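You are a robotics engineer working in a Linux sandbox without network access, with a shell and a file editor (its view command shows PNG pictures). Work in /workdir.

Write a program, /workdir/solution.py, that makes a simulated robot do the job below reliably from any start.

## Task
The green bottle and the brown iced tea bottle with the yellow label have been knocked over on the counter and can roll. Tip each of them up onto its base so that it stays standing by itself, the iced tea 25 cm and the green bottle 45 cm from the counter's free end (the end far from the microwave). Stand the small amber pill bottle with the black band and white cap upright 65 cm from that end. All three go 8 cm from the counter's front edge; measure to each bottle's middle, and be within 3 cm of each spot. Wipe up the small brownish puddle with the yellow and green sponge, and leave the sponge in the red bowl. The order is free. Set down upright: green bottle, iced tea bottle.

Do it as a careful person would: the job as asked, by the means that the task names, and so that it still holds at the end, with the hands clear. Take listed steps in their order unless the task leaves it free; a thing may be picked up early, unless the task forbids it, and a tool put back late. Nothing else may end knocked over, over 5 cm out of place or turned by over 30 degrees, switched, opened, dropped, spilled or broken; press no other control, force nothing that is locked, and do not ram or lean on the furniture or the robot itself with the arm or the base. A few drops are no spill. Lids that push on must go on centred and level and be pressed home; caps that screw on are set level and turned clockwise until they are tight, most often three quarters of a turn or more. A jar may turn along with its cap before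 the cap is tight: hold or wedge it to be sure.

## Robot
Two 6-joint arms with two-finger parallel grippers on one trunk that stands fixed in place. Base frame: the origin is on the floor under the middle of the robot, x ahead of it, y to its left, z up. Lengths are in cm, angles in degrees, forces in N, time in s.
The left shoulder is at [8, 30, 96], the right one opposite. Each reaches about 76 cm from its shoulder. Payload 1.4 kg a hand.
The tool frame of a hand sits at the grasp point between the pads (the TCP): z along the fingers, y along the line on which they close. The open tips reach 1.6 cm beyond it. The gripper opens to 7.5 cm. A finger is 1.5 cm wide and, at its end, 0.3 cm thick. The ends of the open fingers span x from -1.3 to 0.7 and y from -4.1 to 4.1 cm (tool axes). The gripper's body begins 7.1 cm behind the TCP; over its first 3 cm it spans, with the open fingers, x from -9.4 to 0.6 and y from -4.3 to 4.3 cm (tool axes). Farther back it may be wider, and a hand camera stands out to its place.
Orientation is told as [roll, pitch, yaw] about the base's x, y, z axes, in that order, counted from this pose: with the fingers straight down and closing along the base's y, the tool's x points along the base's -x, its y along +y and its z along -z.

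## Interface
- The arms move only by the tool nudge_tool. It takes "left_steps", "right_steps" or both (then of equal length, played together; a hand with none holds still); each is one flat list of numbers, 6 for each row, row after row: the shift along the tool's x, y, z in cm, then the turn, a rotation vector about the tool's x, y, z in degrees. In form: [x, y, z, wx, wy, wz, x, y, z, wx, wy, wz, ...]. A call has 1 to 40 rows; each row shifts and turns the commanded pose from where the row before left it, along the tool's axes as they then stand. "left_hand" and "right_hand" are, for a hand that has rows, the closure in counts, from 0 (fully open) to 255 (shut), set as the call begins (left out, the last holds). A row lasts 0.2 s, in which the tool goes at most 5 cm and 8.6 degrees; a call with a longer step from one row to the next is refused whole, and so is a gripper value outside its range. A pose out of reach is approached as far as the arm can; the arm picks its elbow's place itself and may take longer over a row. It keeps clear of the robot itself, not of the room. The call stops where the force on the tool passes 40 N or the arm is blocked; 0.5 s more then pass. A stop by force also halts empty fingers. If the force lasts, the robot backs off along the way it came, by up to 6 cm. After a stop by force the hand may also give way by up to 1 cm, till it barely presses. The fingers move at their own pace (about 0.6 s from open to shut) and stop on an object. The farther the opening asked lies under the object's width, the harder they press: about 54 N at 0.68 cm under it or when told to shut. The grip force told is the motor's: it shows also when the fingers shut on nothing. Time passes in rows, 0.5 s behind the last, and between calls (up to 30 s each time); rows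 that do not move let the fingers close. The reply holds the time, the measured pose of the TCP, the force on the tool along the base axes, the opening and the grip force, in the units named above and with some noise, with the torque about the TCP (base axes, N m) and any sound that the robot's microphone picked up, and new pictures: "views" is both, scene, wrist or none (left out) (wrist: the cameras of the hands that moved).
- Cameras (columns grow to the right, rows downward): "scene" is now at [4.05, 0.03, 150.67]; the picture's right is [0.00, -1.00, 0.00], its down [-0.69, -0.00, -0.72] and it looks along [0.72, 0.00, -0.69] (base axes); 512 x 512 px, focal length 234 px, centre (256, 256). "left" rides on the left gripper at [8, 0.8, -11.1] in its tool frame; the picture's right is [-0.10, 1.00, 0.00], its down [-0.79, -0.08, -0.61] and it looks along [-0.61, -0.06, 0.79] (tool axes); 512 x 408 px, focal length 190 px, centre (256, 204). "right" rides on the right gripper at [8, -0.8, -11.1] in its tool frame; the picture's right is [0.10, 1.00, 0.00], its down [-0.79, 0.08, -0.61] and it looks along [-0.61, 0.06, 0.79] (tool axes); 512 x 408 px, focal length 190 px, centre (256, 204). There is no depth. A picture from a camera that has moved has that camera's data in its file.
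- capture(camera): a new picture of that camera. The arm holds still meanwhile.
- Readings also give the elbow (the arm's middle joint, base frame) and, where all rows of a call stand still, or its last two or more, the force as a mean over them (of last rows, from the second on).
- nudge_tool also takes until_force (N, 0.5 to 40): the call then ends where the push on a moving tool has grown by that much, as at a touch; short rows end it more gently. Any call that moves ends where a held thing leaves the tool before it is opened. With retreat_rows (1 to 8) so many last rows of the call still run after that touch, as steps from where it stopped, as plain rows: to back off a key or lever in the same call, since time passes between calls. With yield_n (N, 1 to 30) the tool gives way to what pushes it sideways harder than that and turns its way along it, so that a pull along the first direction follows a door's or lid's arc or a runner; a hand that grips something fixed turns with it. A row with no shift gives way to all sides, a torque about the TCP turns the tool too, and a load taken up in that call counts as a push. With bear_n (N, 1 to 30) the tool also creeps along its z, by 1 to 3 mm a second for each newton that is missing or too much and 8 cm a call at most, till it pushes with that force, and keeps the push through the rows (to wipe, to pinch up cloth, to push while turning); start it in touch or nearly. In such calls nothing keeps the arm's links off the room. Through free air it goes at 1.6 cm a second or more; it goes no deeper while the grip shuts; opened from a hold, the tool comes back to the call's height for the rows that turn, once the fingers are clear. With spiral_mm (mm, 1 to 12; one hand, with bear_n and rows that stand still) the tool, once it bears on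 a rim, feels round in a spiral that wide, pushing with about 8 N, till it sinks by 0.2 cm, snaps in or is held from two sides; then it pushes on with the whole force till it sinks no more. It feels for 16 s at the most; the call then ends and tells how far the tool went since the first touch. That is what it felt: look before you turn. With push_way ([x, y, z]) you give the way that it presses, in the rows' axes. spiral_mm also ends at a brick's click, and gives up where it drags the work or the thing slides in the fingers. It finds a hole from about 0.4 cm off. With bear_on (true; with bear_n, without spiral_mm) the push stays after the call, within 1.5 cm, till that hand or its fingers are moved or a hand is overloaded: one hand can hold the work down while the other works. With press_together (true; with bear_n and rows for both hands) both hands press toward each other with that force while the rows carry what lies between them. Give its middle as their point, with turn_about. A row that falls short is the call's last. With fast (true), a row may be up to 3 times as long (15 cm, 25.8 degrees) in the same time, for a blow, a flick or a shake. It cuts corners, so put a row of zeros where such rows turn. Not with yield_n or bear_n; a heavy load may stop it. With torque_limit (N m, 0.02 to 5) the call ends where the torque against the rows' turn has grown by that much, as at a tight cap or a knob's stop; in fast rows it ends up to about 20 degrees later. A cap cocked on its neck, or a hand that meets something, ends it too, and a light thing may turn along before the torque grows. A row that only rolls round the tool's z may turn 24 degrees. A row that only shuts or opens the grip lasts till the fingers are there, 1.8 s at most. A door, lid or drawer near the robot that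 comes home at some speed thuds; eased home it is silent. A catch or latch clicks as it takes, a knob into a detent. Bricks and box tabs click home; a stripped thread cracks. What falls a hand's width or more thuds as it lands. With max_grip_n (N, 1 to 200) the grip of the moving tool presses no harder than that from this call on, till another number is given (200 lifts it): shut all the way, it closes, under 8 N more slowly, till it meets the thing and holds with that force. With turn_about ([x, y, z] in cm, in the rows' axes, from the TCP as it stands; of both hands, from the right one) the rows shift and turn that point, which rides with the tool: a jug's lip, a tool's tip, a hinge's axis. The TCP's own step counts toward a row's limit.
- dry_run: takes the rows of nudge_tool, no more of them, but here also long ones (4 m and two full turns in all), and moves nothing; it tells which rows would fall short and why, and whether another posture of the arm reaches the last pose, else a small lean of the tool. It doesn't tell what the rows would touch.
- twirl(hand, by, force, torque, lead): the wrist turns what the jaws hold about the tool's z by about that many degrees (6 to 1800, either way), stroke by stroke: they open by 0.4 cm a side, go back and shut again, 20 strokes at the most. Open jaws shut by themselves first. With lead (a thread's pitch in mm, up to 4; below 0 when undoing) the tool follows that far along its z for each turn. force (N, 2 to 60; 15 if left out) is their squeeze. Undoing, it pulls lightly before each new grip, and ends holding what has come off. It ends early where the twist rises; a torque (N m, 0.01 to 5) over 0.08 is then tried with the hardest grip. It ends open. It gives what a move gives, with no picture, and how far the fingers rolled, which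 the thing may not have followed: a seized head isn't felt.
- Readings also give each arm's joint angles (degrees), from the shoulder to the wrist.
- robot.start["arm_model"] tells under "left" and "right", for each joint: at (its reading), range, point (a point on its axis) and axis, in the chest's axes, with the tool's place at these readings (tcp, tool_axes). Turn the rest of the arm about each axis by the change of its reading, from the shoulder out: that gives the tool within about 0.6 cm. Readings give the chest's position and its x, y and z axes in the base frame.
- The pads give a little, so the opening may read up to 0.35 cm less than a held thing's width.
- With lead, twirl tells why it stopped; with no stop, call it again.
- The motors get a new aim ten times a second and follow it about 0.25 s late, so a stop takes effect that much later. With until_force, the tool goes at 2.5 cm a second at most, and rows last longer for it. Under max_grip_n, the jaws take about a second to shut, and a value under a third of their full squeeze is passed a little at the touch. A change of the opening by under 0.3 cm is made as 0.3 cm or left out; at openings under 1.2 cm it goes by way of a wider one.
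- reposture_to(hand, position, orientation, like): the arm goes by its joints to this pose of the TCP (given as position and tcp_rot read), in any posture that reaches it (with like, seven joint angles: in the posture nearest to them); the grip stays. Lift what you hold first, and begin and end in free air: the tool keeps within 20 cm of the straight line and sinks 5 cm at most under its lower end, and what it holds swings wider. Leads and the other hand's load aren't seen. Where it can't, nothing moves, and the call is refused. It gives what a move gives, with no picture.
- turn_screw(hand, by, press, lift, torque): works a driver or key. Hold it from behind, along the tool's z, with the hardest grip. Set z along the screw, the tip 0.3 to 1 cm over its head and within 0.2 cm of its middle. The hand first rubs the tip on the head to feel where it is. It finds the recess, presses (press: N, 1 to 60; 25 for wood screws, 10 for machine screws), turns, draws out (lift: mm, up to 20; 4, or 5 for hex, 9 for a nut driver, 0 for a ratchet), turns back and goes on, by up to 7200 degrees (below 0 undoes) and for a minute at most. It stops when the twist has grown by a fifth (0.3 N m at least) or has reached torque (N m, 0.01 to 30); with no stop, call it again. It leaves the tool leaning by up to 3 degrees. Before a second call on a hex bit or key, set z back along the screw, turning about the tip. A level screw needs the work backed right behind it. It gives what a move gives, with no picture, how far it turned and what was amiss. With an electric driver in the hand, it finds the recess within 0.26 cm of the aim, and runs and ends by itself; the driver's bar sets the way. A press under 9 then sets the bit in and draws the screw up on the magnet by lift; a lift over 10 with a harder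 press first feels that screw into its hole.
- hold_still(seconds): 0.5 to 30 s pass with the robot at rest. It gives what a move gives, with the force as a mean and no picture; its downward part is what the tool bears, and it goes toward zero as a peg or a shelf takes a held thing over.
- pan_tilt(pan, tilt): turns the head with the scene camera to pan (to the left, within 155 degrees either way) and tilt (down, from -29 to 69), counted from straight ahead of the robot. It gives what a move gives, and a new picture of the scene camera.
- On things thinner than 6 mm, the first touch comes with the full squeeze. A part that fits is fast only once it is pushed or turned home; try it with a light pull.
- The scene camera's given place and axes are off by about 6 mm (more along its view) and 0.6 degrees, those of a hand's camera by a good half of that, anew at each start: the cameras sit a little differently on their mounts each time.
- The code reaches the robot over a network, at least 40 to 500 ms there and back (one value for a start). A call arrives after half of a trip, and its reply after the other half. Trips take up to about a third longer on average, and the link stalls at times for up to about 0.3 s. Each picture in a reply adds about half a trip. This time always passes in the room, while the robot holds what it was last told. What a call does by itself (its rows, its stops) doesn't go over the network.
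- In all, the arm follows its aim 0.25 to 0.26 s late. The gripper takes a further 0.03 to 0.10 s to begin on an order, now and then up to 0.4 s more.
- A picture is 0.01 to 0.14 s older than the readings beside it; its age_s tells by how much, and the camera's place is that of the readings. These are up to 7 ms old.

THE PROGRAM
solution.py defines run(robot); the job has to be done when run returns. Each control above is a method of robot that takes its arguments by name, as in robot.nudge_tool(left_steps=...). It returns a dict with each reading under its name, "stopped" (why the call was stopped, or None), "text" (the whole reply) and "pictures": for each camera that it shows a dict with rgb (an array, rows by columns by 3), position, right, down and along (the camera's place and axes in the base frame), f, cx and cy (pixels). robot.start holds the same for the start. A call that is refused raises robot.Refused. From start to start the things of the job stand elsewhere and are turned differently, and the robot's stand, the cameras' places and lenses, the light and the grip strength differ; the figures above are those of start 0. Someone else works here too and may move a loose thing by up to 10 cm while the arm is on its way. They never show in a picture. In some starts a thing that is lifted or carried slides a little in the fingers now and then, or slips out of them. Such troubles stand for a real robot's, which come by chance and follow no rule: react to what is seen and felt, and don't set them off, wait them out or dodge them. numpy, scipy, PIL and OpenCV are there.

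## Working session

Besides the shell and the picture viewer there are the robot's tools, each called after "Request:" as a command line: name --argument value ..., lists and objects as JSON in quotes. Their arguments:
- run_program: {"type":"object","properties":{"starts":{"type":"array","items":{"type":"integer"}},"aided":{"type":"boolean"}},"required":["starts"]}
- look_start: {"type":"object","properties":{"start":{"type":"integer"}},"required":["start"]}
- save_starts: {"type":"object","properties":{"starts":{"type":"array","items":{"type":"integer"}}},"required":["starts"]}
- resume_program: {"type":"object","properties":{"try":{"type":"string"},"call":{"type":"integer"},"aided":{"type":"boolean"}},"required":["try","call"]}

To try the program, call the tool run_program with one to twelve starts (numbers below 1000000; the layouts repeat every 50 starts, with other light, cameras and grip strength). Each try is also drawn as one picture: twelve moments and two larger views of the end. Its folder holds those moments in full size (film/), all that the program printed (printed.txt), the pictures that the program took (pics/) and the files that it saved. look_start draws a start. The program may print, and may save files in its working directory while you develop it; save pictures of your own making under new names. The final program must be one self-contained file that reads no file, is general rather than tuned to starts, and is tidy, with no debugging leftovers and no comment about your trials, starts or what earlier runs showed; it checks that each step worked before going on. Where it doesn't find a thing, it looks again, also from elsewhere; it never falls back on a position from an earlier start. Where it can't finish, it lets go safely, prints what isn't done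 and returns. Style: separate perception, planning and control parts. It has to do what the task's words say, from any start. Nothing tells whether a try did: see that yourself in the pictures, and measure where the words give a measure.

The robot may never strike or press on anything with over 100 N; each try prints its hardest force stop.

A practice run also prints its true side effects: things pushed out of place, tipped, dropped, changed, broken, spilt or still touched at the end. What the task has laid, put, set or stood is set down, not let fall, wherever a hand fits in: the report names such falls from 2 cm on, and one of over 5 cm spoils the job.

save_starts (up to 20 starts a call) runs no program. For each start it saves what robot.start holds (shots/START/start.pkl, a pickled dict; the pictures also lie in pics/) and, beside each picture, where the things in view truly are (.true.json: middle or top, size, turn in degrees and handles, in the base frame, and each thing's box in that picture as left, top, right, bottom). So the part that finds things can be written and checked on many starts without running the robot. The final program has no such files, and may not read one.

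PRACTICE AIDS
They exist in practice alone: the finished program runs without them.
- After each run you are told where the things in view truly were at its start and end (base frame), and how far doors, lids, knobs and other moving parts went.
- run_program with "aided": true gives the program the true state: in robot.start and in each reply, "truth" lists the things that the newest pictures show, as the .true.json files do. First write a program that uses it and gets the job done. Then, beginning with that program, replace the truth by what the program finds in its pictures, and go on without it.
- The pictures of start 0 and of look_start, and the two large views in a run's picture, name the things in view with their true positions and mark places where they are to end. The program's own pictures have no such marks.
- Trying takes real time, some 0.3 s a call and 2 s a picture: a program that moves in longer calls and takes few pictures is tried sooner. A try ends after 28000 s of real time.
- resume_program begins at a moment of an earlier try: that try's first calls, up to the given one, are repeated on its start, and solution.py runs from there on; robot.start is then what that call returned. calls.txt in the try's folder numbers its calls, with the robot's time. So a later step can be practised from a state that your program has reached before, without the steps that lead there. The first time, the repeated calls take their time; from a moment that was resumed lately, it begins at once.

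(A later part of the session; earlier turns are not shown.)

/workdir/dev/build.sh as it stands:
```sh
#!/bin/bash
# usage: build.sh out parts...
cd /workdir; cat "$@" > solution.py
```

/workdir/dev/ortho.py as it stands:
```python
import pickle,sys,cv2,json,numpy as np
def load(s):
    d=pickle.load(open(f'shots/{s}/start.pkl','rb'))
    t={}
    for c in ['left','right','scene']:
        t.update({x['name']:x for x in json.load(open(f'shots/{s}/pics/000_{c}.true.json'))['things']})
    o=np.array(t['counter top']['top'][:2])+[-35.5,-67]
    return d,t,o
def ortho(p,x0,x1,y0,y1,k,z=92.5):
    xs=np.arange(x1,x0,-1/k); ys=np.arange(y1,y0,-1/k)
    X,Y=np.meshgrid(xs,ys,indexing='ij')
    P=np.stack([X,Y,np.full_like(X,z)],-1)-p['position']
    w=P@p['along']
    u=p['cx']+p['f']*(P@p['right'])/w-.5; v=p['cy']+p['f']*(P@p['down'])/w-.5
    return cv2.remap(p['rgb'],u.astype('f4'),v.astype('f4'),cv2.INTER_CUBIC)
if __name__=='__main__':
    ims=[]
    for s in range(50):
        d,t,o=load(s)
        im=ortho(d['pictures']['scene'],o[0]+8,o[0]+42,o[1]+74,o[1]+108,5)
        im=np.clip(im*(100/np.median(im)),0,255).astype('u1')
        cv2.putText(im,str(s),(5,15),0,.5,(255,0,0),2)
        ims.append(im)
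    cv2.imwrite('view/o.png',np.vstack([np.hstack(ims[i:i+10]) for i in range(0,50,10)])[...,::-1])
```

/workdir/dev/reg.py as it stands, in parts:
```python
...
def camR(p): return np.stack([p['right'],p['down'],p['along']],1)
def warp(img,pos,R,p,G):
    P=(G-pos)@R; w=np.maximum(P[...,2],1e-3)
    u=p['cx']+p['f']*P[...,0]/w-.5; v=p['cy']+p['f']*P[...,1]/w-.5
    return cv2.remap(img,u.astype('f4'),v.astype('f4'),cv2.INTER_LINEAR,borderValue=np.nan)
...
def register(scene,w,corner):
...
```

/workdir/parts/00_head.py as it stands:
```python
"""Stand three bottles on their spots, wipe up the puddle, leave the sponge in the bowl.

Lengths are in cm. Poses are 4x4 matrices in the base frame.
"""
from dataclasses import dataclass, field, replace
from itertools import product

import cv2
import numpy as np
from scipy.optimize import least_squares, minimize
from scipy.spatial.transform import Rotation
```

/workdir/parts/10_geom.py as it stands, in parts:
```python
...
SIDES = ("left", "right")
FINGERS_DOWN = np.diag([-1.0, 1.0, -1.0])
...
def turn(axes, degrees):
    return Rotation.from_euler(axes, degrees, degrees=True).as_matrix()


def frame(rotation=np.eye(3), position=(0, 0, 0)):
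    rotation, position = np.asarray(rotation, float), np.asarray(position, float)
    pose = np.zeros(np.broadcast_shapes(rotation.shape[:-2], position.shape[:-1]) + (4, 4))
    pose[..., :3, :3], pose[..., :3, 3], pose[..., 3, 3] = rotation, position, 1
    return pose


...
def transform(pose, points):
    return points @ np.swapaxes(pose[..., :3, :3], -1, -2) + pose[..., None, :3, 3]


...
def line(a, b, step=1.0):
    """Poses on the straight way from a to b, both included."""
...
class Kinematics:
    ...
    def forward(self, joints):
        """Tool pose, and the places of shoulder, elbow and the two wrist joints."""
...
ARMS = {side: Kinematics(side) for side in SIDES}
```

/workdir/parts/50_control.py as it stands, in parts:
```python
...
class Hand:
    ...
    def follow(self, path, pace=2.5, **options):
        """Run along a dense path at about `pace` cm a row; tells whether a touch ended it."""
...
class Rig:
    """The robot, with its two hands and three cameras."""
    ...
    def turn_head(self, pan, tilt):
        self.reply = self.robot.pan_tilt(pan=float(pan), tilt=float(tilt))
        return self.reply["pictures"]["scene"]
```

```bash
cd /workdir; (python3 dev/reg.py runs/005_start0/log.pkl 0 > /tmp/r0.txt &  python3 dev/reg.py runs/005_start50/log.pkl 50 > /tmp/r50.txt; wait); sleep 5; paste <(cut -d'[' -f1,2 /tmp/r0.txt) <(cut -d'[' -f1,2,4 /tmp/r50.txt | cut -d' ' -f3-)
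```

```text
cal0 left ncc 0.63 [-4.53  3.37 -0.88  0.24  0.32 -0.81] 	ncc 0.67 [-3.54  3.84 -0.46 -0.59 -0.1  -1.87] [-13.4, 13.2, 0.0, 87.4, 23.3, 88.7, 105.0]
cal1 left ncc 0.71 [-3.99  3.89  0.4  -0.04  0.16 -0.08] 	ncc 0.70 [-2.35  5.02  0.78 -0.51 -0.02 -1.17] [2.7, 6.9, 0.0, 78.8, 61.3, 100.4, 92.6]
cal2 left ncc 0.64 [-4.2   2.61  0.1  -0.2   0.06  0.01] 	ncc 0.66 [-4.25  3.77 -0.05 -0.39 -0.07 -0.97] [-23.0, 8.7, 0.0, 80.7, 47.1, 55.8, 98.4]
cal3 left ncc 0.80 [-4.79  3.02  0.55 -0.31  0.13 -0.85] 	ncc 0.80 [-4.58  1.86  0.64 -0.99 -0.46 -1.73] [-18.1, 19.2, 0.0, 54.5, 69.4, 81.4, -91.2]
cal4 left ncc 0.76 [-3.36  2.7  -0.03 -0.02  0.14 -1.4 ] 	ncc 0.81 [-4.1   2.16 -0.19 -0.74  0.1  -2.11] [-7.6, 22.5, 0.0, 55.4, 60.0, 117.6, -106.3]
cal5 left ncc 0.57 [-1.76  4.87 -0.07  0.07  0.79 -1.46] 	ncc 0.47 [ 1.47  4.29  0.19 -0.32  0.71 -0.68] [21.4, 26.3, 0.0, 58.9, 53.6, 101.4, -64.7]
cal6 left ncc 0.66 [-1.45  3.7  -0.05  0.18  0.82 -1.37] 	ncc 0.69 [-1.48  4.63 -0.11  0.39  1.08 -1.94] [24.0, 20.9, 0.0, 71.3, 48.2, 127.0, -85.9]
cal7 left ncc 0.82 [-1.39  4.5   0.45 -0.17  0.35 -0.89] 	ncc 0.76 [-0.97  4.08  0.34 -0.18  0.06 -1.62] [21.6, 2.2, 0.0, 77.2, 67.8, 112.9, -77.9]
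cal8 left ncc 0.75 [-1.72  3.61 -0.68  0.34  0.42 -1.42] 	ncc 0.78 [-0.92  3.98 -0.71  0.24  0.29 -1.81] [19.4, 9.2, 0.0, 88.9, 34.9, 129.8, -75.4]
cal9 left ncc 0.72 [-2.64  3.32 -0.41 -0.13  0.03 -1.44] 	ncc 0.76 [-2.28  3.65 -0.71 -0.3  -0.19 -1.98] [0.6, 15.3, 0.0, 73.0, 41.9, 101.4, -97.6]
cal10 left ncc 0.93 [ 0.21  4.81  0.45 -0.    0.6  -0.26] 	ncc 0.94 [-0.25  5.3   0.77  0.01  1.58 -0.98] [26.2, 12.0, 0.0, 68.0, 60.0, 70.9, 72.2]
cal11 left ncc 0.63 [-2.64  3.77  0.35 -0.41  0.25 -0.21] 	ncc 0.69 [-1.88  5.15  0.2  -0.41  0.26 -1.1 ] [4.1, 21.0, 0.0, 50.8, 72.4, 78.7, 87.3]
cal12 left ncc 0.93 [-1.19  3.87  0.85 -0.33  0.03 -0.29] 	ncc 0.84 [-0.72  5.47  1.01 -0.15  0.34 -1.03] [14.4, 1.5, 0.0, 67.5, 79.4, 80.9, 98.3]
cal13 left ncc 0.84 [-4.14  2.16  0.5  -0.07  0.05 -1.01] 	ncc 0.89 [-3.9   2.05  0.3  -0.49 -0.31 -1.67] [-7.0, 22.0, 0.0, 65.5, 68.0, 131.7, -71.0]
cal0 right ncc 0.63 [-2.12 -1.78  2.63 -0.76  0.16  1.06] 	ncc 0.67 [ 1.22 -3.07  3.49 -0.19  0.29  0.12] [26.9, 27.7, 0.0, 37.1, 77.2, 118.1, -65.5]
cal1 right ncc 0.96 [-1.12 -4.14  3.23 -1.21  0.69  0.9 ] 	ncc 0.88 [-1.16 -4.21  3.66 -0.88  0.71 -0.38] [26.7, 20.1, 0.0, 62.8, 59.7, 84.1, 108.7]
cal2 right ncc 0.85 [ 0.82 -4.29  3.27 -0.73 -0.42  0.42] 	ncc 0.87 [ 0.37 -4.8   3.78  0.11  0.15 -0.64] [11.1, 17.2, 0.0, 74.3, 58.9, 51.7, 63.0]
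cal3 right ncc 0.75 [-0.35 -4.34  3.69 -0.37 -0.13  0.68] 	ncc 0.83 [-0.   -4.78  3.66 -0.42  0.18 -0.72] [-0.1, 12.4, 0.0, 78.8, 67.1, 50.2, 90.1]
cal4 right ncc 0.70 [-2.24 -3.15  2.75 -0.59 -0.36  0.74] 	ncc 0.81 [-2.63 -4.81  3.6  -0.13  0.14 -0.21] [-11.8, 27.3, 0.0, 53.4, 69.5, 61.4, 38.0]
cal5 right ncc 0.77 [-2.9  -5.34  2.11 -0.97  0.08  0.83] 	ncc 0.79 [-1.4  -4.95  2.9  -0.31  0.1  -0.78] [-9.8, 22.6, 0.0, 56.7, 75.1, 43.4, 86.6]
cal6 right ncc 0.93 [-1.83 -3.9   2.78 -0.87  0.22  1.13] 	ncc 0.92 [-1.66 -2.71  3.36 -0.18  0.48  0.15] [11.6, 8.5, 0.0, 70.9, 59.7, 75.2, 110.2]
cal7 right ncc 0.93 [-0.87 -5.43  2.47 -1.15  0.32  0.98] 	ncc 0.95 [-0.05 -4.8   3.07 -0.06  0.3  -0.58] [7.9, 19.7, 0.0, 55.2, 78.1, 45.8, 75.9]
cal8 right ncc 0.92 [-0.37 -3.62  3.08 -0.85 -0.03  0.86] 	ncc 0.94 [-1.26 -3.45  3.48 -0.25  0.36 -0.3 ] [21.1, 19.7, 0.0, 50.3, 71.9, 83.6, 96.0]
cal9 right ncc 0.83 [-1.85 -2.53  3.32 -0.79 -0.59  0.87] 	ncc 0.82 [-1.42 -4.86  3.49 -0.04  1.35 -0.39] [-8.4, 17.4, 0.0, 60.7, 78.8, 100.7, -72.8]
cal10 right ncc 0.70 [-2.44 -2.98  2.93 -0.67  0.5   1.05] 	ncc 0.74 [-0.51 -3.72  3.64 -0.48  1.64  0.03] [23.4, 19.0, 0.0, 51.7, 75.8, 103.8, -93.9]
cal11 right ncc 0.61 [-2.29 -2.08  3.3  -0.69  0.32  1.3 ] 	ncc 0.64 [ 1.06 -3.07  4.57 -0.62  0.61  0.72] [23.1, 31.0, 0.0, 34.9, 73.6, 109.7, -92.7]
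cal12 right ncc 0.97 [-0.25 -4.92  2.15 -1.2  -0.17  0.88] 	ncc 0.88 [-0.63 -4.46  2.7  -0.33  0.16 -0.26] [27.6, 18.1, 0.0, 74.4, 34.6, 66.9, 98.1]
cal13 right ncc 0.68 [-0.65 -3.76  1.61 -0.49  0.09  0.61] 	ncc 0.64 [-0.85 -3.71  1.96 -0.03  0.43 -0.53] [29.7, 40.3, 0.0, 48.6, 30.9, 55.4, 104.3]
```

```bash
cd /workdir; cat > dev/reg2.py <<'E'
from reg import *
L=pickle.load(open('runs/005_start0/log.pkl','rb')); sc0=L[0][2]['pictures']['scene']
for s in [0,50,1000,1,51,2,3,4,104,8,16,17,21,23,27,28,30,32]:
    d,t,o=load(s); sc=dict(sc0); sc['position']=sc0['position']+np.append(o-[33,-50],0)
    f,x=register(sc,d['pictures']['left'],o); print(s,'%.2f'%-f,x,d['pictures']['left']['f'],flush=True)
E
python3 dev/reg2.py
```

```text
0 0.95 [-3.16  2.66  2.32 -0.32 -0.26  0.44] 189.5
50 0.96 [-2.8   2.63  1.93 -0.61  0.03  0.38] 189.5
1000 0.95 [-3.66  2.91  2.07 -0.15 -0.18 -0.05] 189.5
1 0.87 [ 1.11 -1.54 -1.4  -0.38 -0.01  0.51] 189.5
51 0.89 [ 1.71 -0.9  -1.15 -0.13  0.55 -0.04] 189.5
2 0.95 [-0.23 -1.11 -1.16  0.   -0.39 -0.28] 189.5
3 0.96 [ 2.26 -3.59 -4.42 -0.05  0.11  0.05] 189.5
4 0.93 [-0.48 -3.31  0.99 -0.58 -0.07  0.11] 189.5
104 0.93 [-0.94 -3.77  1.1  -0.2   0.11 -0.58] 189.5
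8 0.87 [ 1.42 -3.62  1.62 -0.81  0.02  0.15] 189.5
16 0.92 [-1.6   2.19  1.21 -0.47 -0.35  0.34] 189.5
17 0.92 [ 0.1  -0.65  1.02 -0.2   0.23  0.14] 189.5
21 0.94 [-0.76  2.5  -2.99 -0.38 -0.76  0.29] 189.5
23 0.88 [-0.58  2.83  1.76 -0.18  0.14  0.41] 189.5
27 0.95 [ 0.33 -0.02 -1.   -0.63  0.01  0.22] 189.5
28 0.87 [ 1.14  2.32  1.18 -0.31 -0.24 -0.12] 189.5
30 0.90 [ 0.79  0.13  2.51 -0.02  0.15 -0.16] 189.5
32 0.90 [-1.55 -1.44  1.47 -0.58  0.08  0.52] 189.5
```

```bash
cd /workdir; python3 -c "
import cv2,numpy as np,pickle
L=pickle.load(open('runs/005_start0/log.pkl','rb'))
ims=[r['pictures'][h]['rgb'] for t,h,r in L if h]
sel=[ims[i] for i in (0,5,10,15,17,18,20,22,27)]
cv2.imwrite('view/a.png',np.vstack([np.hstack(sel[i:i+3]) for i in (0,3,6)])[...,::-1])
"
```

```text
(no output)
```

View /workdir/view/a.png

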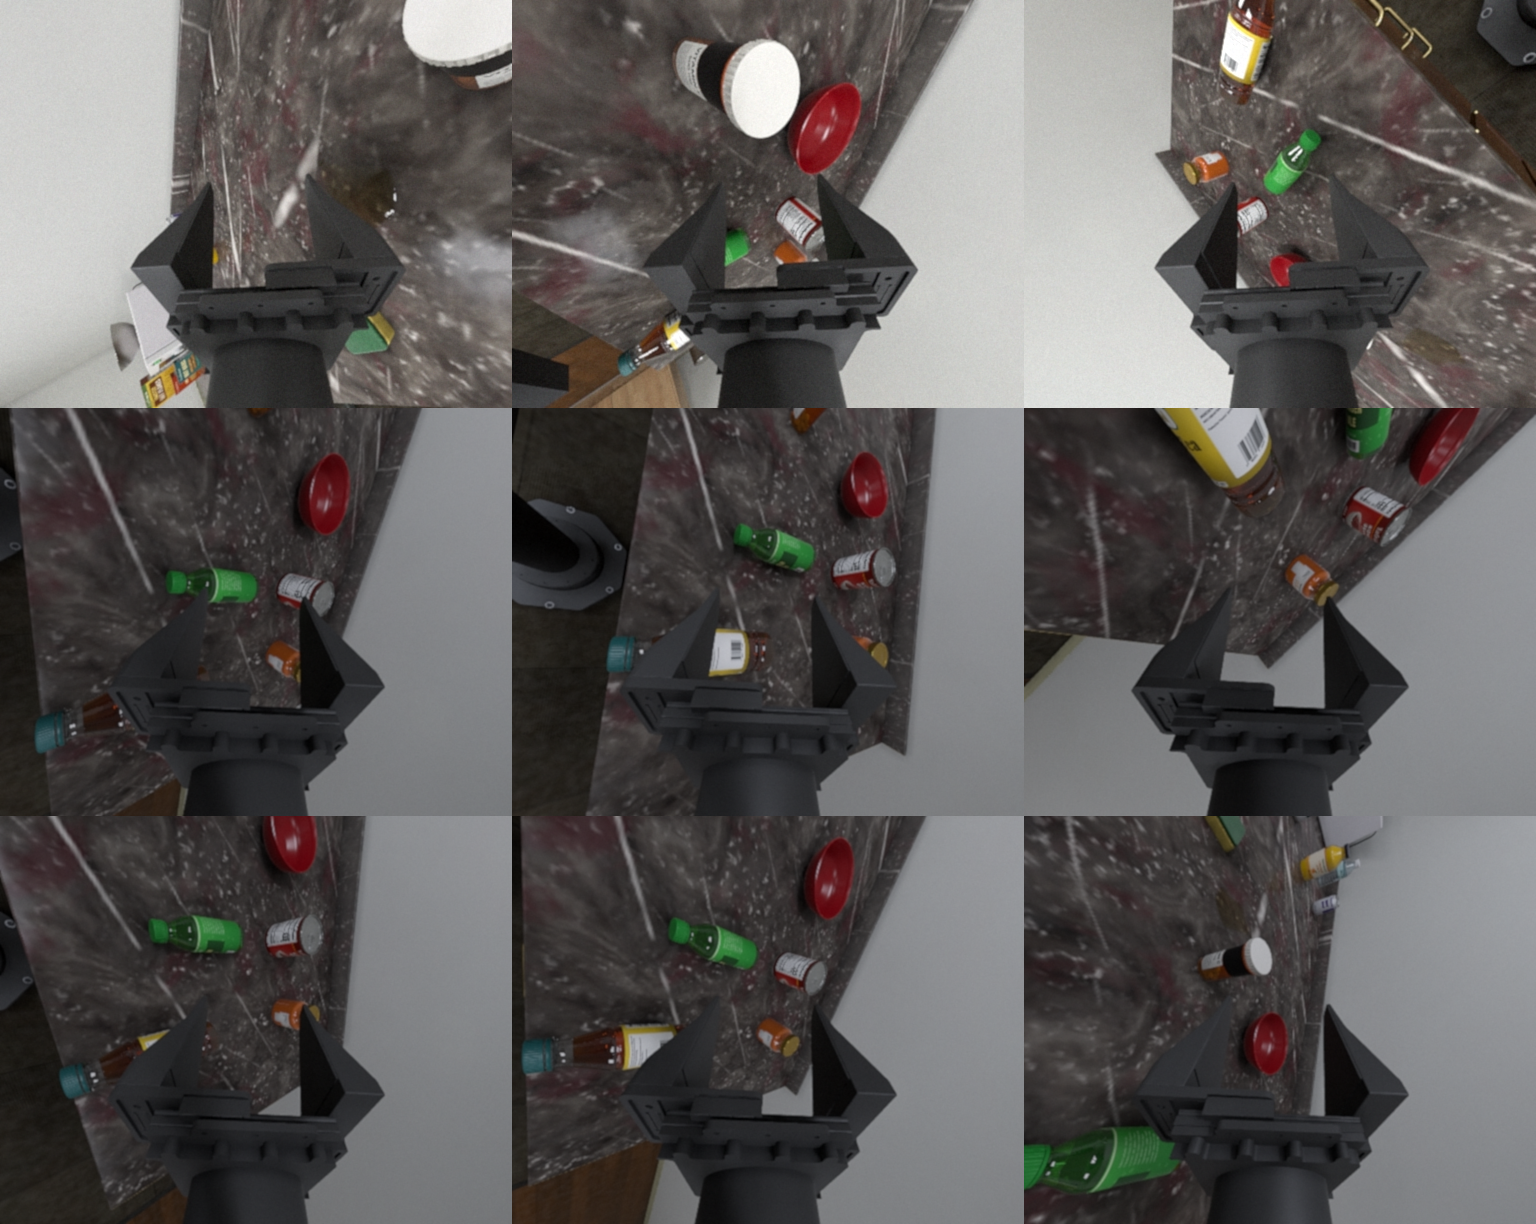

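```bash
cd /workdir; cat > dev/prof.py <<'E'
from reg import *
L=pickle.load(open('runs/005_start0/log.pkl','rb')); sc=L[0][2]['pictures']['scene']
W=[r['pictures'][h] for t,h,r in L if h]
o=np.array([33,-50.])
def fixed(w):
    f,x=register(sc,w,o); piv=w['position']+w['along']*13; dR=Rot.from_rotvec(x[:3],degrees=True).as_matrix()
    return piv+dR@(w['position']-piv)+x[3:],dR@camR(w)
ta=np.array([34.5-44.2,-.5,0]); ta/=np.linalg.norm(ta)
ga=np.array([-1,-.02,0]); ga/=np.linalg.norm(ga)
objs={'tea':(np.array([44.2,-22.1,95.8])-10.15*ta,ta),'green':(np.array([54.7,-3.4,95.2])-7.45*ga,ga),'pill':(np.array([57.5,25,92.5]),np.array([0,0,1.])),'bowl':(np.array([75.6,17.1,92.5]),np.array([0,0,1.]))}
ims=[];k=24
for n,ws in [('tea',[None,10,17,22]),('green',[None,17,20,22]),('pill',[None,27]),('bowl',[27,22])]:
    b,a=objs[n]
    for i in ws:
        p=sc if i is None else W[i]; pos,R=(sc['position'],camR(sc)) if i is None else fixed(p)
        e=np.cross(a,b-pos); e/=np.linalg.norm(e); w=8 if n=='bowl' else 4.5
        S,E=np.meshgrid(np.arange(23,-3,-1/k),np.arange(-w,w,1/k),indexing='ij')
        im=np.nan_to_num(warp(p['rgb'].astype('f4'),pos,R,p,b+S[...,None]*a+E[...,None]*e)); im=np.clip(im*90/np.median(im[im>0]),0,255).astype('u1')
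        for s in range(-2,23,1): cv2.line(im,(0,int((23-s)*k)),(16 if s%5==0 else 6,int((23-s)*k)),(255,255,0))
        for s in range(-8,9): cv2.line(im,(int((s+w)*k),0),(int((s+w)*k),16 if s==0 else 6),(255,255,0))
        ims.append(im)
cv2.imwrite('view/a.png',np.hstack(ims[:8])[...,::-1]); cv2.imwrite('view/b.png',np.hstack(ims[8:])[170:,:,::-1])
E
python3 dev/prof.py
```

```text
(no output)
```

View /workdir/view/a.png

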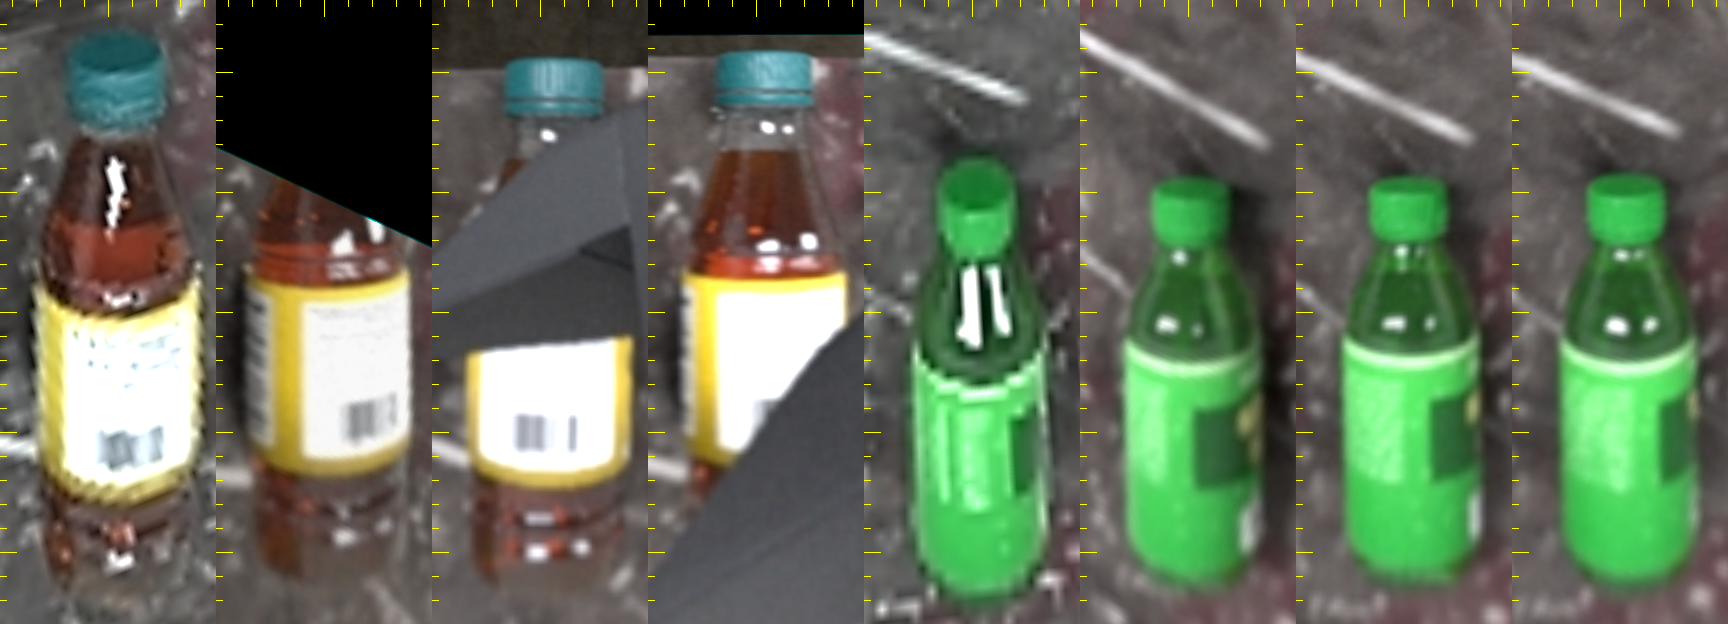

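View /workdir/view/b.png

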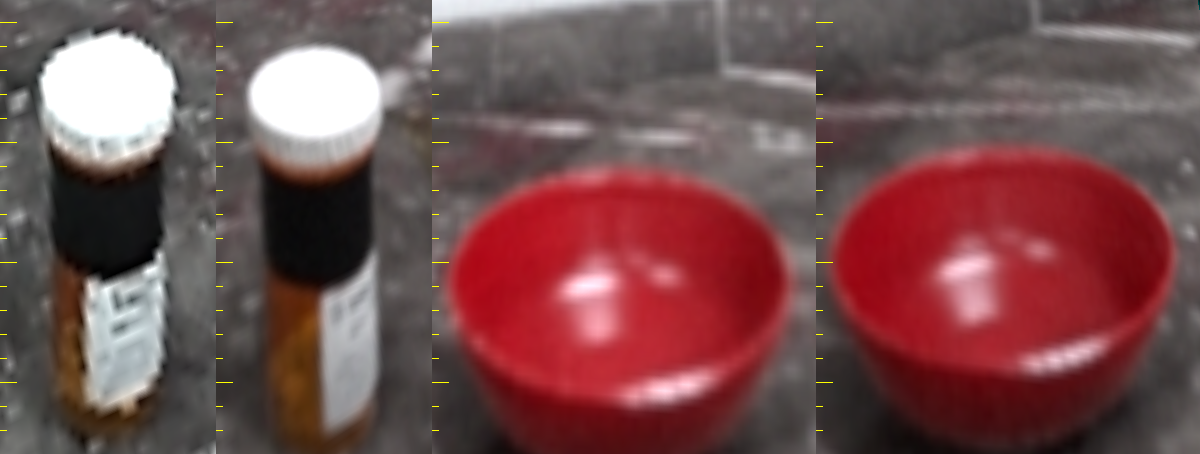

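```bash
cd /workdir; cat > dev/pud.py <<'E'
from ortho import *
ims=[]
for s in [4,14,17,32,34,37,41,47,49,104,24,44]:
    d,t,o=load(s); k=3
    im=ortho(d['pictures']['scene'],o[0],o[0]+64,o[1],o[1]+130,k).astype('f4')
    med=np.median(im[20:150,120:380].reshape(-1,3),0); n=im/med
    b=cv2.GaussianBlur(n,(0,0),.8*k); l=np.log(b+.05)
    y=l[...,1]-l[...,2]-0.0*(l[...,0]-l[...,1]); r=l[...,0]-l[...,1]
    P=(64-24.5)*k,(130-90)*k
    print(s,med,'puddle y %.3f r %.3f v %.2f'%(y[int(P[0]),int(P[1])],r[int(P[0]),int(P[1])],b[int(P[0]),int(P[1]),1]),'bg pct',np.percentile(y[140:185,180:280],[1,50,99]).round(3))
    ims.append(np.clip(np.dstack([y*700+60]*3),0,255).astype('u1'))
cv2.imwrite('view/a.png',np.vstack([np.hstack(ims[i:i+4]) for i in (0,4,8)]))
E
python3 dev/pud.py
```

```text
4 [94. 85. 80.] puddle y 0.134 r 0.025 v 0.83 bg pct [-0.067 -0.015  0.546]
14 [70. 61. 54.] puddle y 0.158 r 0.031 v 0.88 bg pct [-0.075 -0.026  0.577]
17 [85. 72. 69.] puddle y 0.151 r 0.022 v 0.86 bg pct [-0.06  -0.008  0.543]
32 [88. 69. 57.] puddle y 0.146 r 0.024 v 0.83 bg pct [-0.072 -0.02   0.583]
34 [94. 80. 70.] puddle y 0.133 r 0.019 v 0.84 bg pct [-0.081 -0.03   0.57 ]
37 [82. 67. 55.] puddle y 0.167 r 0.027 v 0.85 bg pct [-0.066 -0.015  0.512]
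41 [90. 78. 69.] puddle y 0.150 r 0.042 v 0.84 bg pct [-0.066 -0.016  0.442]
47 [88. 75. 66.] puddle y 0.154 r 0.018 v 0.88 bg pct [-0.058 -0.007  0.566]
49 [72. 65. 62.] puddle y 0.167 r 0.027 v 0.85 bg pct [-0.06  -0.008  0.554]
104 [106.  96.  88.] puddle y 0.117 r 0.020 v 0.88 bg pct [-0.074 -0.02   0.573]
24 [86. 81. 76.] puddle y 0.139 r 0.032 v 0.83 bg pct [-0.069 -0.018  0.575]
44 [89. 76. 68.] puddle y 0.162 r 0.016 v 0.82 bg pct [-0.054 -0.006  0.597]
```

View /workdir/view/a.png

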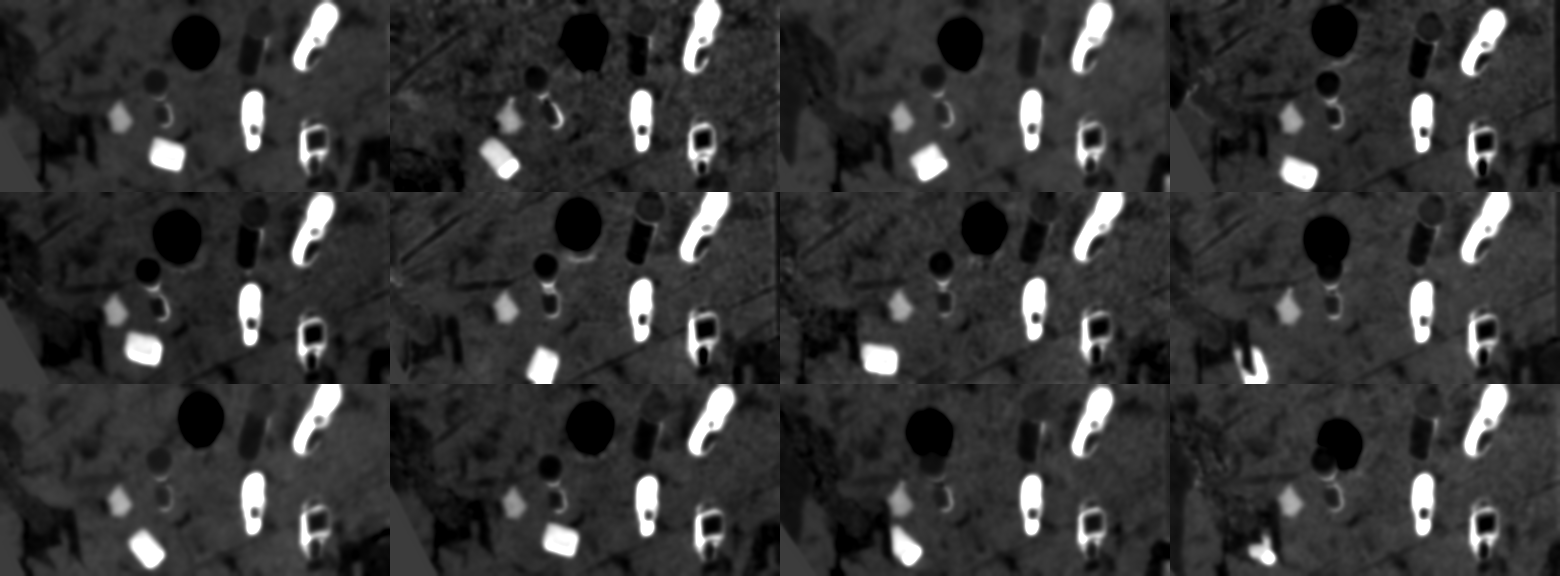

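```bash
cd /workdir; cat > dev/errfit.py <<'E'
import re,pickle
exec(open('parts/00_head.py').read()+open('parts/10_geom.py').read())
np.set_printoptions(precision=2,suppress=True,linewidth=200)
for f in ['/tmp/r0.txt','/tmp/r50.txt']:
  for side in SIDES:
    D=[]
    for l in open(f):
        if side not in l: continue
        g=re.findall(r'\[([^\]]*)\]',l); x=np.array(g[0].split(),float); q=np.delete(np.array(g[2].split(','),float),2); D.append((x,q))
    K=ARMS[side]; Y=np.concatenate([x[:3] for x,q in D])
    def basis(q,kind):
        T=K.forward(q)[0]; Rz=turn('z',-K.sign*q[0])
        J=np.stack([Rotation.from_matrix(K.forward(q+np.eye(6)[i]*.01)[0][:3,:3]@T[:3,:3].T).as_rotvec(degrees=True)*100 for i in (0,3,4,5)],1)
        return {'world':np.eye(3),'plane':Rz,'tool':T[:3,:3],'both':np.hstack([Rz,T[:3,:3]]),'joints':J,'jw':np.hstack([J,np.eye(3)[:,:2]])}[kind]
    for kind in ['world','plane','both','joints','jw']:
        A=np.vstack([basis(q,kind) for x,q in D]); c=np.linalg.lstsq(A,Y,rcond=None)[0]
        print(f,side,kind,'rms %.2f'%np.std(Y-A@c),c)
    t=np.array([x[3:] for x,q in D]); print('  t mean',t.mean(0),'sd',t.std(0))
    A=np.vstack([np.hstack([np.eye(3),K.forward(q)[0][:3,:3]]) for x,q in D]); c=np.linalg.lstsq(A,t.ravel(),rcond=None)[0]; print('  t world+tool',c,np.std(t.ravel()-A@c).round(2))
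E
python3 dev/errfit.py
```

```text
/tmp/r0.txt left world rms 1.00 [-2.69  3.59  0.11]
/tmp/r0.txt left plane rms 0.55 [-3.05  3.58  0.11]
/tmp/r0.txt left both rms 0.47 [-2.28  3.76 -0.79  0.04 -0.13 -1.3 ]
/tmp/r0.txt left joints rms 0.42 [-1.08  3.76 -2.99  1.31]
/tmp/r0.txt left jw rms 0.38 [-1.19  4.85 -3.07  1.23 -0.09 -1.15]
  t mean [-0.06  0.3  -0.82] sd [0.21 0.26 0.54]
  t world+tool [ 0.2   0.31 -1.07  0.14 -0.25 -0.36] 0.33
/tmp/r0.txt right world rms 0.92 [-1.32 -3.73  2.81]
/tmp/r0.txt right plane rms 1.03 [-2.   -3.32  2.81]
/tmp/r0.txt right both rms 0.55 [-0.37 -2.52  0.37 -0.02  0.29 -3.39]
/tmp/r0.txt right joints rms 0.57 [ 0.62 -2.51  0.34 -3.4 ]
/tmp/r0.txt right jw rms 0.56 [ 0.61 -1.97 -0.02 -3.12 -0.32 -0.71]
  t mean [-0.81  0.05  0.88] sd [0.25 0.35 0.22]
  t world+tool [-0.64  0.12  0.79  0.06 -0.22 -0.19] 0.25
/tmp/r50.txt left world rms 1.23 [-2.12  3.95  0.14]
/tmp/r50.txt left plane rms 0.78 [-2.57  4.03  0.14]
/tmp/r50.txt left both rms 0.61 [-2.43  4.16 -0.   -0.7  -0.29 -0.45]
/tmp/r50.txt left joints rms 0.65 [-0.49  4.24 -2.23  1.53]
/tmp/r50.txt left jw rms 0.58 [-1.1   5.66 -3.45  1.75  1.   -1.54]
  t mean [-0.32  0.23 -1.48] sd [0.35 0.54 0.45]
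  t world+tool [ 0.14  0.29 -1.98  0.06 -0.1  -0.72] 0.43
/tmp/r50.txt right world rms 0.81 [-0.64 -4.1   3.38]
/tmp/r50.txt right plane rms 0.87 [-1.38 -3.87  3.38]
/tmp/r50.txt right both rms 0.63 [ 0.48 -3.41  1.3   0.82 -0.58 -2.85]
/tmp/r50.txt right joints rms 0.77 [ 2.33 -3.42  0.46 -1.88]
/tmp/r50.txt right jw rms 0.68 [ 1.89 -2.87 -1.31 -1.07 -1.76 -1.19]
  t mean [-0.27  0.49 -0.27] sd [0.25 0.45 0.4 ]
  t world+tool [-0.17  0.71 -0.35 -0.3  -0.2  -0.31] 0.29
```

```bash
cd /workdir; cat > dev/x3.py <<'E'
import pickle
FULL_OPENING=7.5
np.set_printoptions(precision=2,suppress=True,linewidth=200)
def run(robot):
    rig=Rig(robot); LOG=[]
    def goq(h,q,pace=2.5):
        qs=np.linspace(h.joints,q,60); h.follow(h.arm.forward(qs)[0],pace)
    L,R=rig.hands['left'],rig.hands['right']
    goq(L,[-55,-25,100,55,90,0]); goq(R,[-55,-25,100,55,90,0]); print(L.pose,R.pose)
    rig.turn_head(0,45); LOG.append(('scene','',rig.reply))
    rig.turn_head(-75,45); rig.turn_head(75,45)
    goq(R,[10,-5,70,0,90,0])
    for q in ([25,-5,70,-15,35,0],[25,-5,70,-15,35,90],[25,-5,70,-15,35,-90]):
        goq(R,q); print(R.pose)
        rig.turn_head(-10,25); LOG.append(('hand','right',rig.reply))
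    pickle.dump(LOG,open('log.pkl','wb'))
E
dev/build.sh parts/00_head.py parts/10_geom.py parts/50_control.py dev/x3.py
```

```text
(no output)
```

Request:
run_program --starts '[2]'

```text
start 2: the program ran to its end; ended at 38 s after 12 calls; force stops 0; side effects: sponge was laid on the spill, not wiped over it; picture: runs/006_start2/film.png
truly, at the start (base frame, cm): pill bottle middle [57.5, 35.0, 98.6], turned 0.0 degrees; counter top top [68.5, 27.0, 92.5], turned 0.0 degrees; green bottle middle [54.7, 6.6, 95.2], turned -88.0 degrees; iced tea bottle middle [44.2, -12.1, 95.8], turned -87.0 degrees; sponge middle [48.7, 59.3, 94.1]; red bowl middle [74.4, 35.8, 95.5], turned 125.0 degrees; pill bottle cap middle [57.5, 35.0, 104.4], turned 0.0 degrees; green bottle cap middle [47.6, 6.6, 95.2], turned -88.0 degrees; lid middle [34.5, -12.6, 95.8], turned -87.0 degrees; second counter drawer middle [55.3, 53.0, 77.3], slid to 0.0 (shut 0.0, open 40.0)
truly, at the end (base frame, cm): pill bottle middle [57.5, 35.0, 98.6], turned 0.0 degrees; counter top top [68.5, 27.0, 92.5], turned 0.0 degrees; green bottle middle [54.7, 6.6, 95.2], turned -88.0 degrees; iced tea bottle middle [44.2, -12.1, 95.8], turned -87.0 degrees; sponge middle [48.7, 59.3, 94.1]; red bowl middle [74.4, 35.8, 95.5], turned 125.0 degrees; pill bottle cap middle [57.5, 35.0, 104.4], turned 0.0 degrees
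truly, parts that move: second counter drawer slides from 0 (shut) to 400 (open) mm: 0 at the start, 0 to 0 on the way, 0 at the end
[[ -0.37  -0.82   0.44  22.43]
 [ -0.53   0.57   0.63  53.39]
 [ -0.76   0.    -0.65 113.09]
 [  0.     0.     0.     1.  ]] [[ -0.37   0.82   0.44  22.28]
 [  0.53   0.57  -0.63 -53.34]
 [ -0.76  -0.01  -0.65 113.24]
 [  0.     0.     0.     1.  ]]
[[  0.59  -0.81   0.06  32.29]
 [  0.27   0.26   0.93  -2.9 ]
 [ -0.76  -0.53   0.37 145.76]
 [  0.     0.     0.     1.  ]]
[[ -0.81  -0.59   0.04  25.91]
 [  0.25  -0.27   0.93  -2.77]
 [ -0.54   0.76   0.37 146.75]
 [  0.     0.     0.     1.  ]]
[[  0.82   0.57   0.05  33.39]
 [ -0.25   0.27   0.93  -4.89]
 [  0.51  -0.78   0.36 150.9 ]
 [  0.     0.     0.     1.  ]]
```

```bash
cd /workdir; cat > dev/handpic.py <<'E'
from reg import *
exec(open('parts/00_head.py').read()+open('parts/10_geom.py').read())
L=pickle.load(open('runs/006_start2/log.pkl','rb')); ims=[]; k=16
for i,(t,h,r) in enumerate(L[1:]):
    T=frame(turn('xyz',r['right_tcp_rot'])@FINGERS_DOWN,r['right_position']); p=r['pictures']['scene']
    print((np.linalg.inv(T)@np.append(p['position'],1))[:3])
    Z,E=np.meshgrid(np.arange(4,-28,-1/k),np.arange(-14,14,1/k),indexing='ij')
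    P=np.stack([0*Z-1,E,Z],-1) if i else np.stack([E,0*Z,Z],-1)
    im=np.nan_to_num(warp(p['rgb'].astype('f4'),p['position'],camR(p),p,transform(T,P.reshape(-1,3)).reshape(P.shape)))
    im=(255*(im/255)**.55).astype('u1')
    for s in range(-28,5,2): cv2.line(im,(0,int((4-s)*k)),(448 if s%10==0 else 8,int((4-s)*k)),(255,255,0))
    for s in range(-14,15,2): cv2.line(im,(int((s+14)*k),0),(int((s+14)*k),512 if s%10==0 else 8),(255,255,0))
    ims.append(im)
d='runs/006_start2/pics/'; import os; fs=sorted(f for f in os.listdir(d) if f.endswith('scene.png'))
b=np.hstack([cv2.resize(cv2.imread(d+f),(448,448)) for f in (fs[2],fs[3],fs[4])])
cv2.imwrite('view/a.png',np.vstack([np.hstack(ims)[...,::-1],b]))
E
python3 dev/handpic.py
```

```text
[-21.8   18.09   2.47]
[13.41 17.32  2.65]
[-22.72 -17.39   2.5 ]
```

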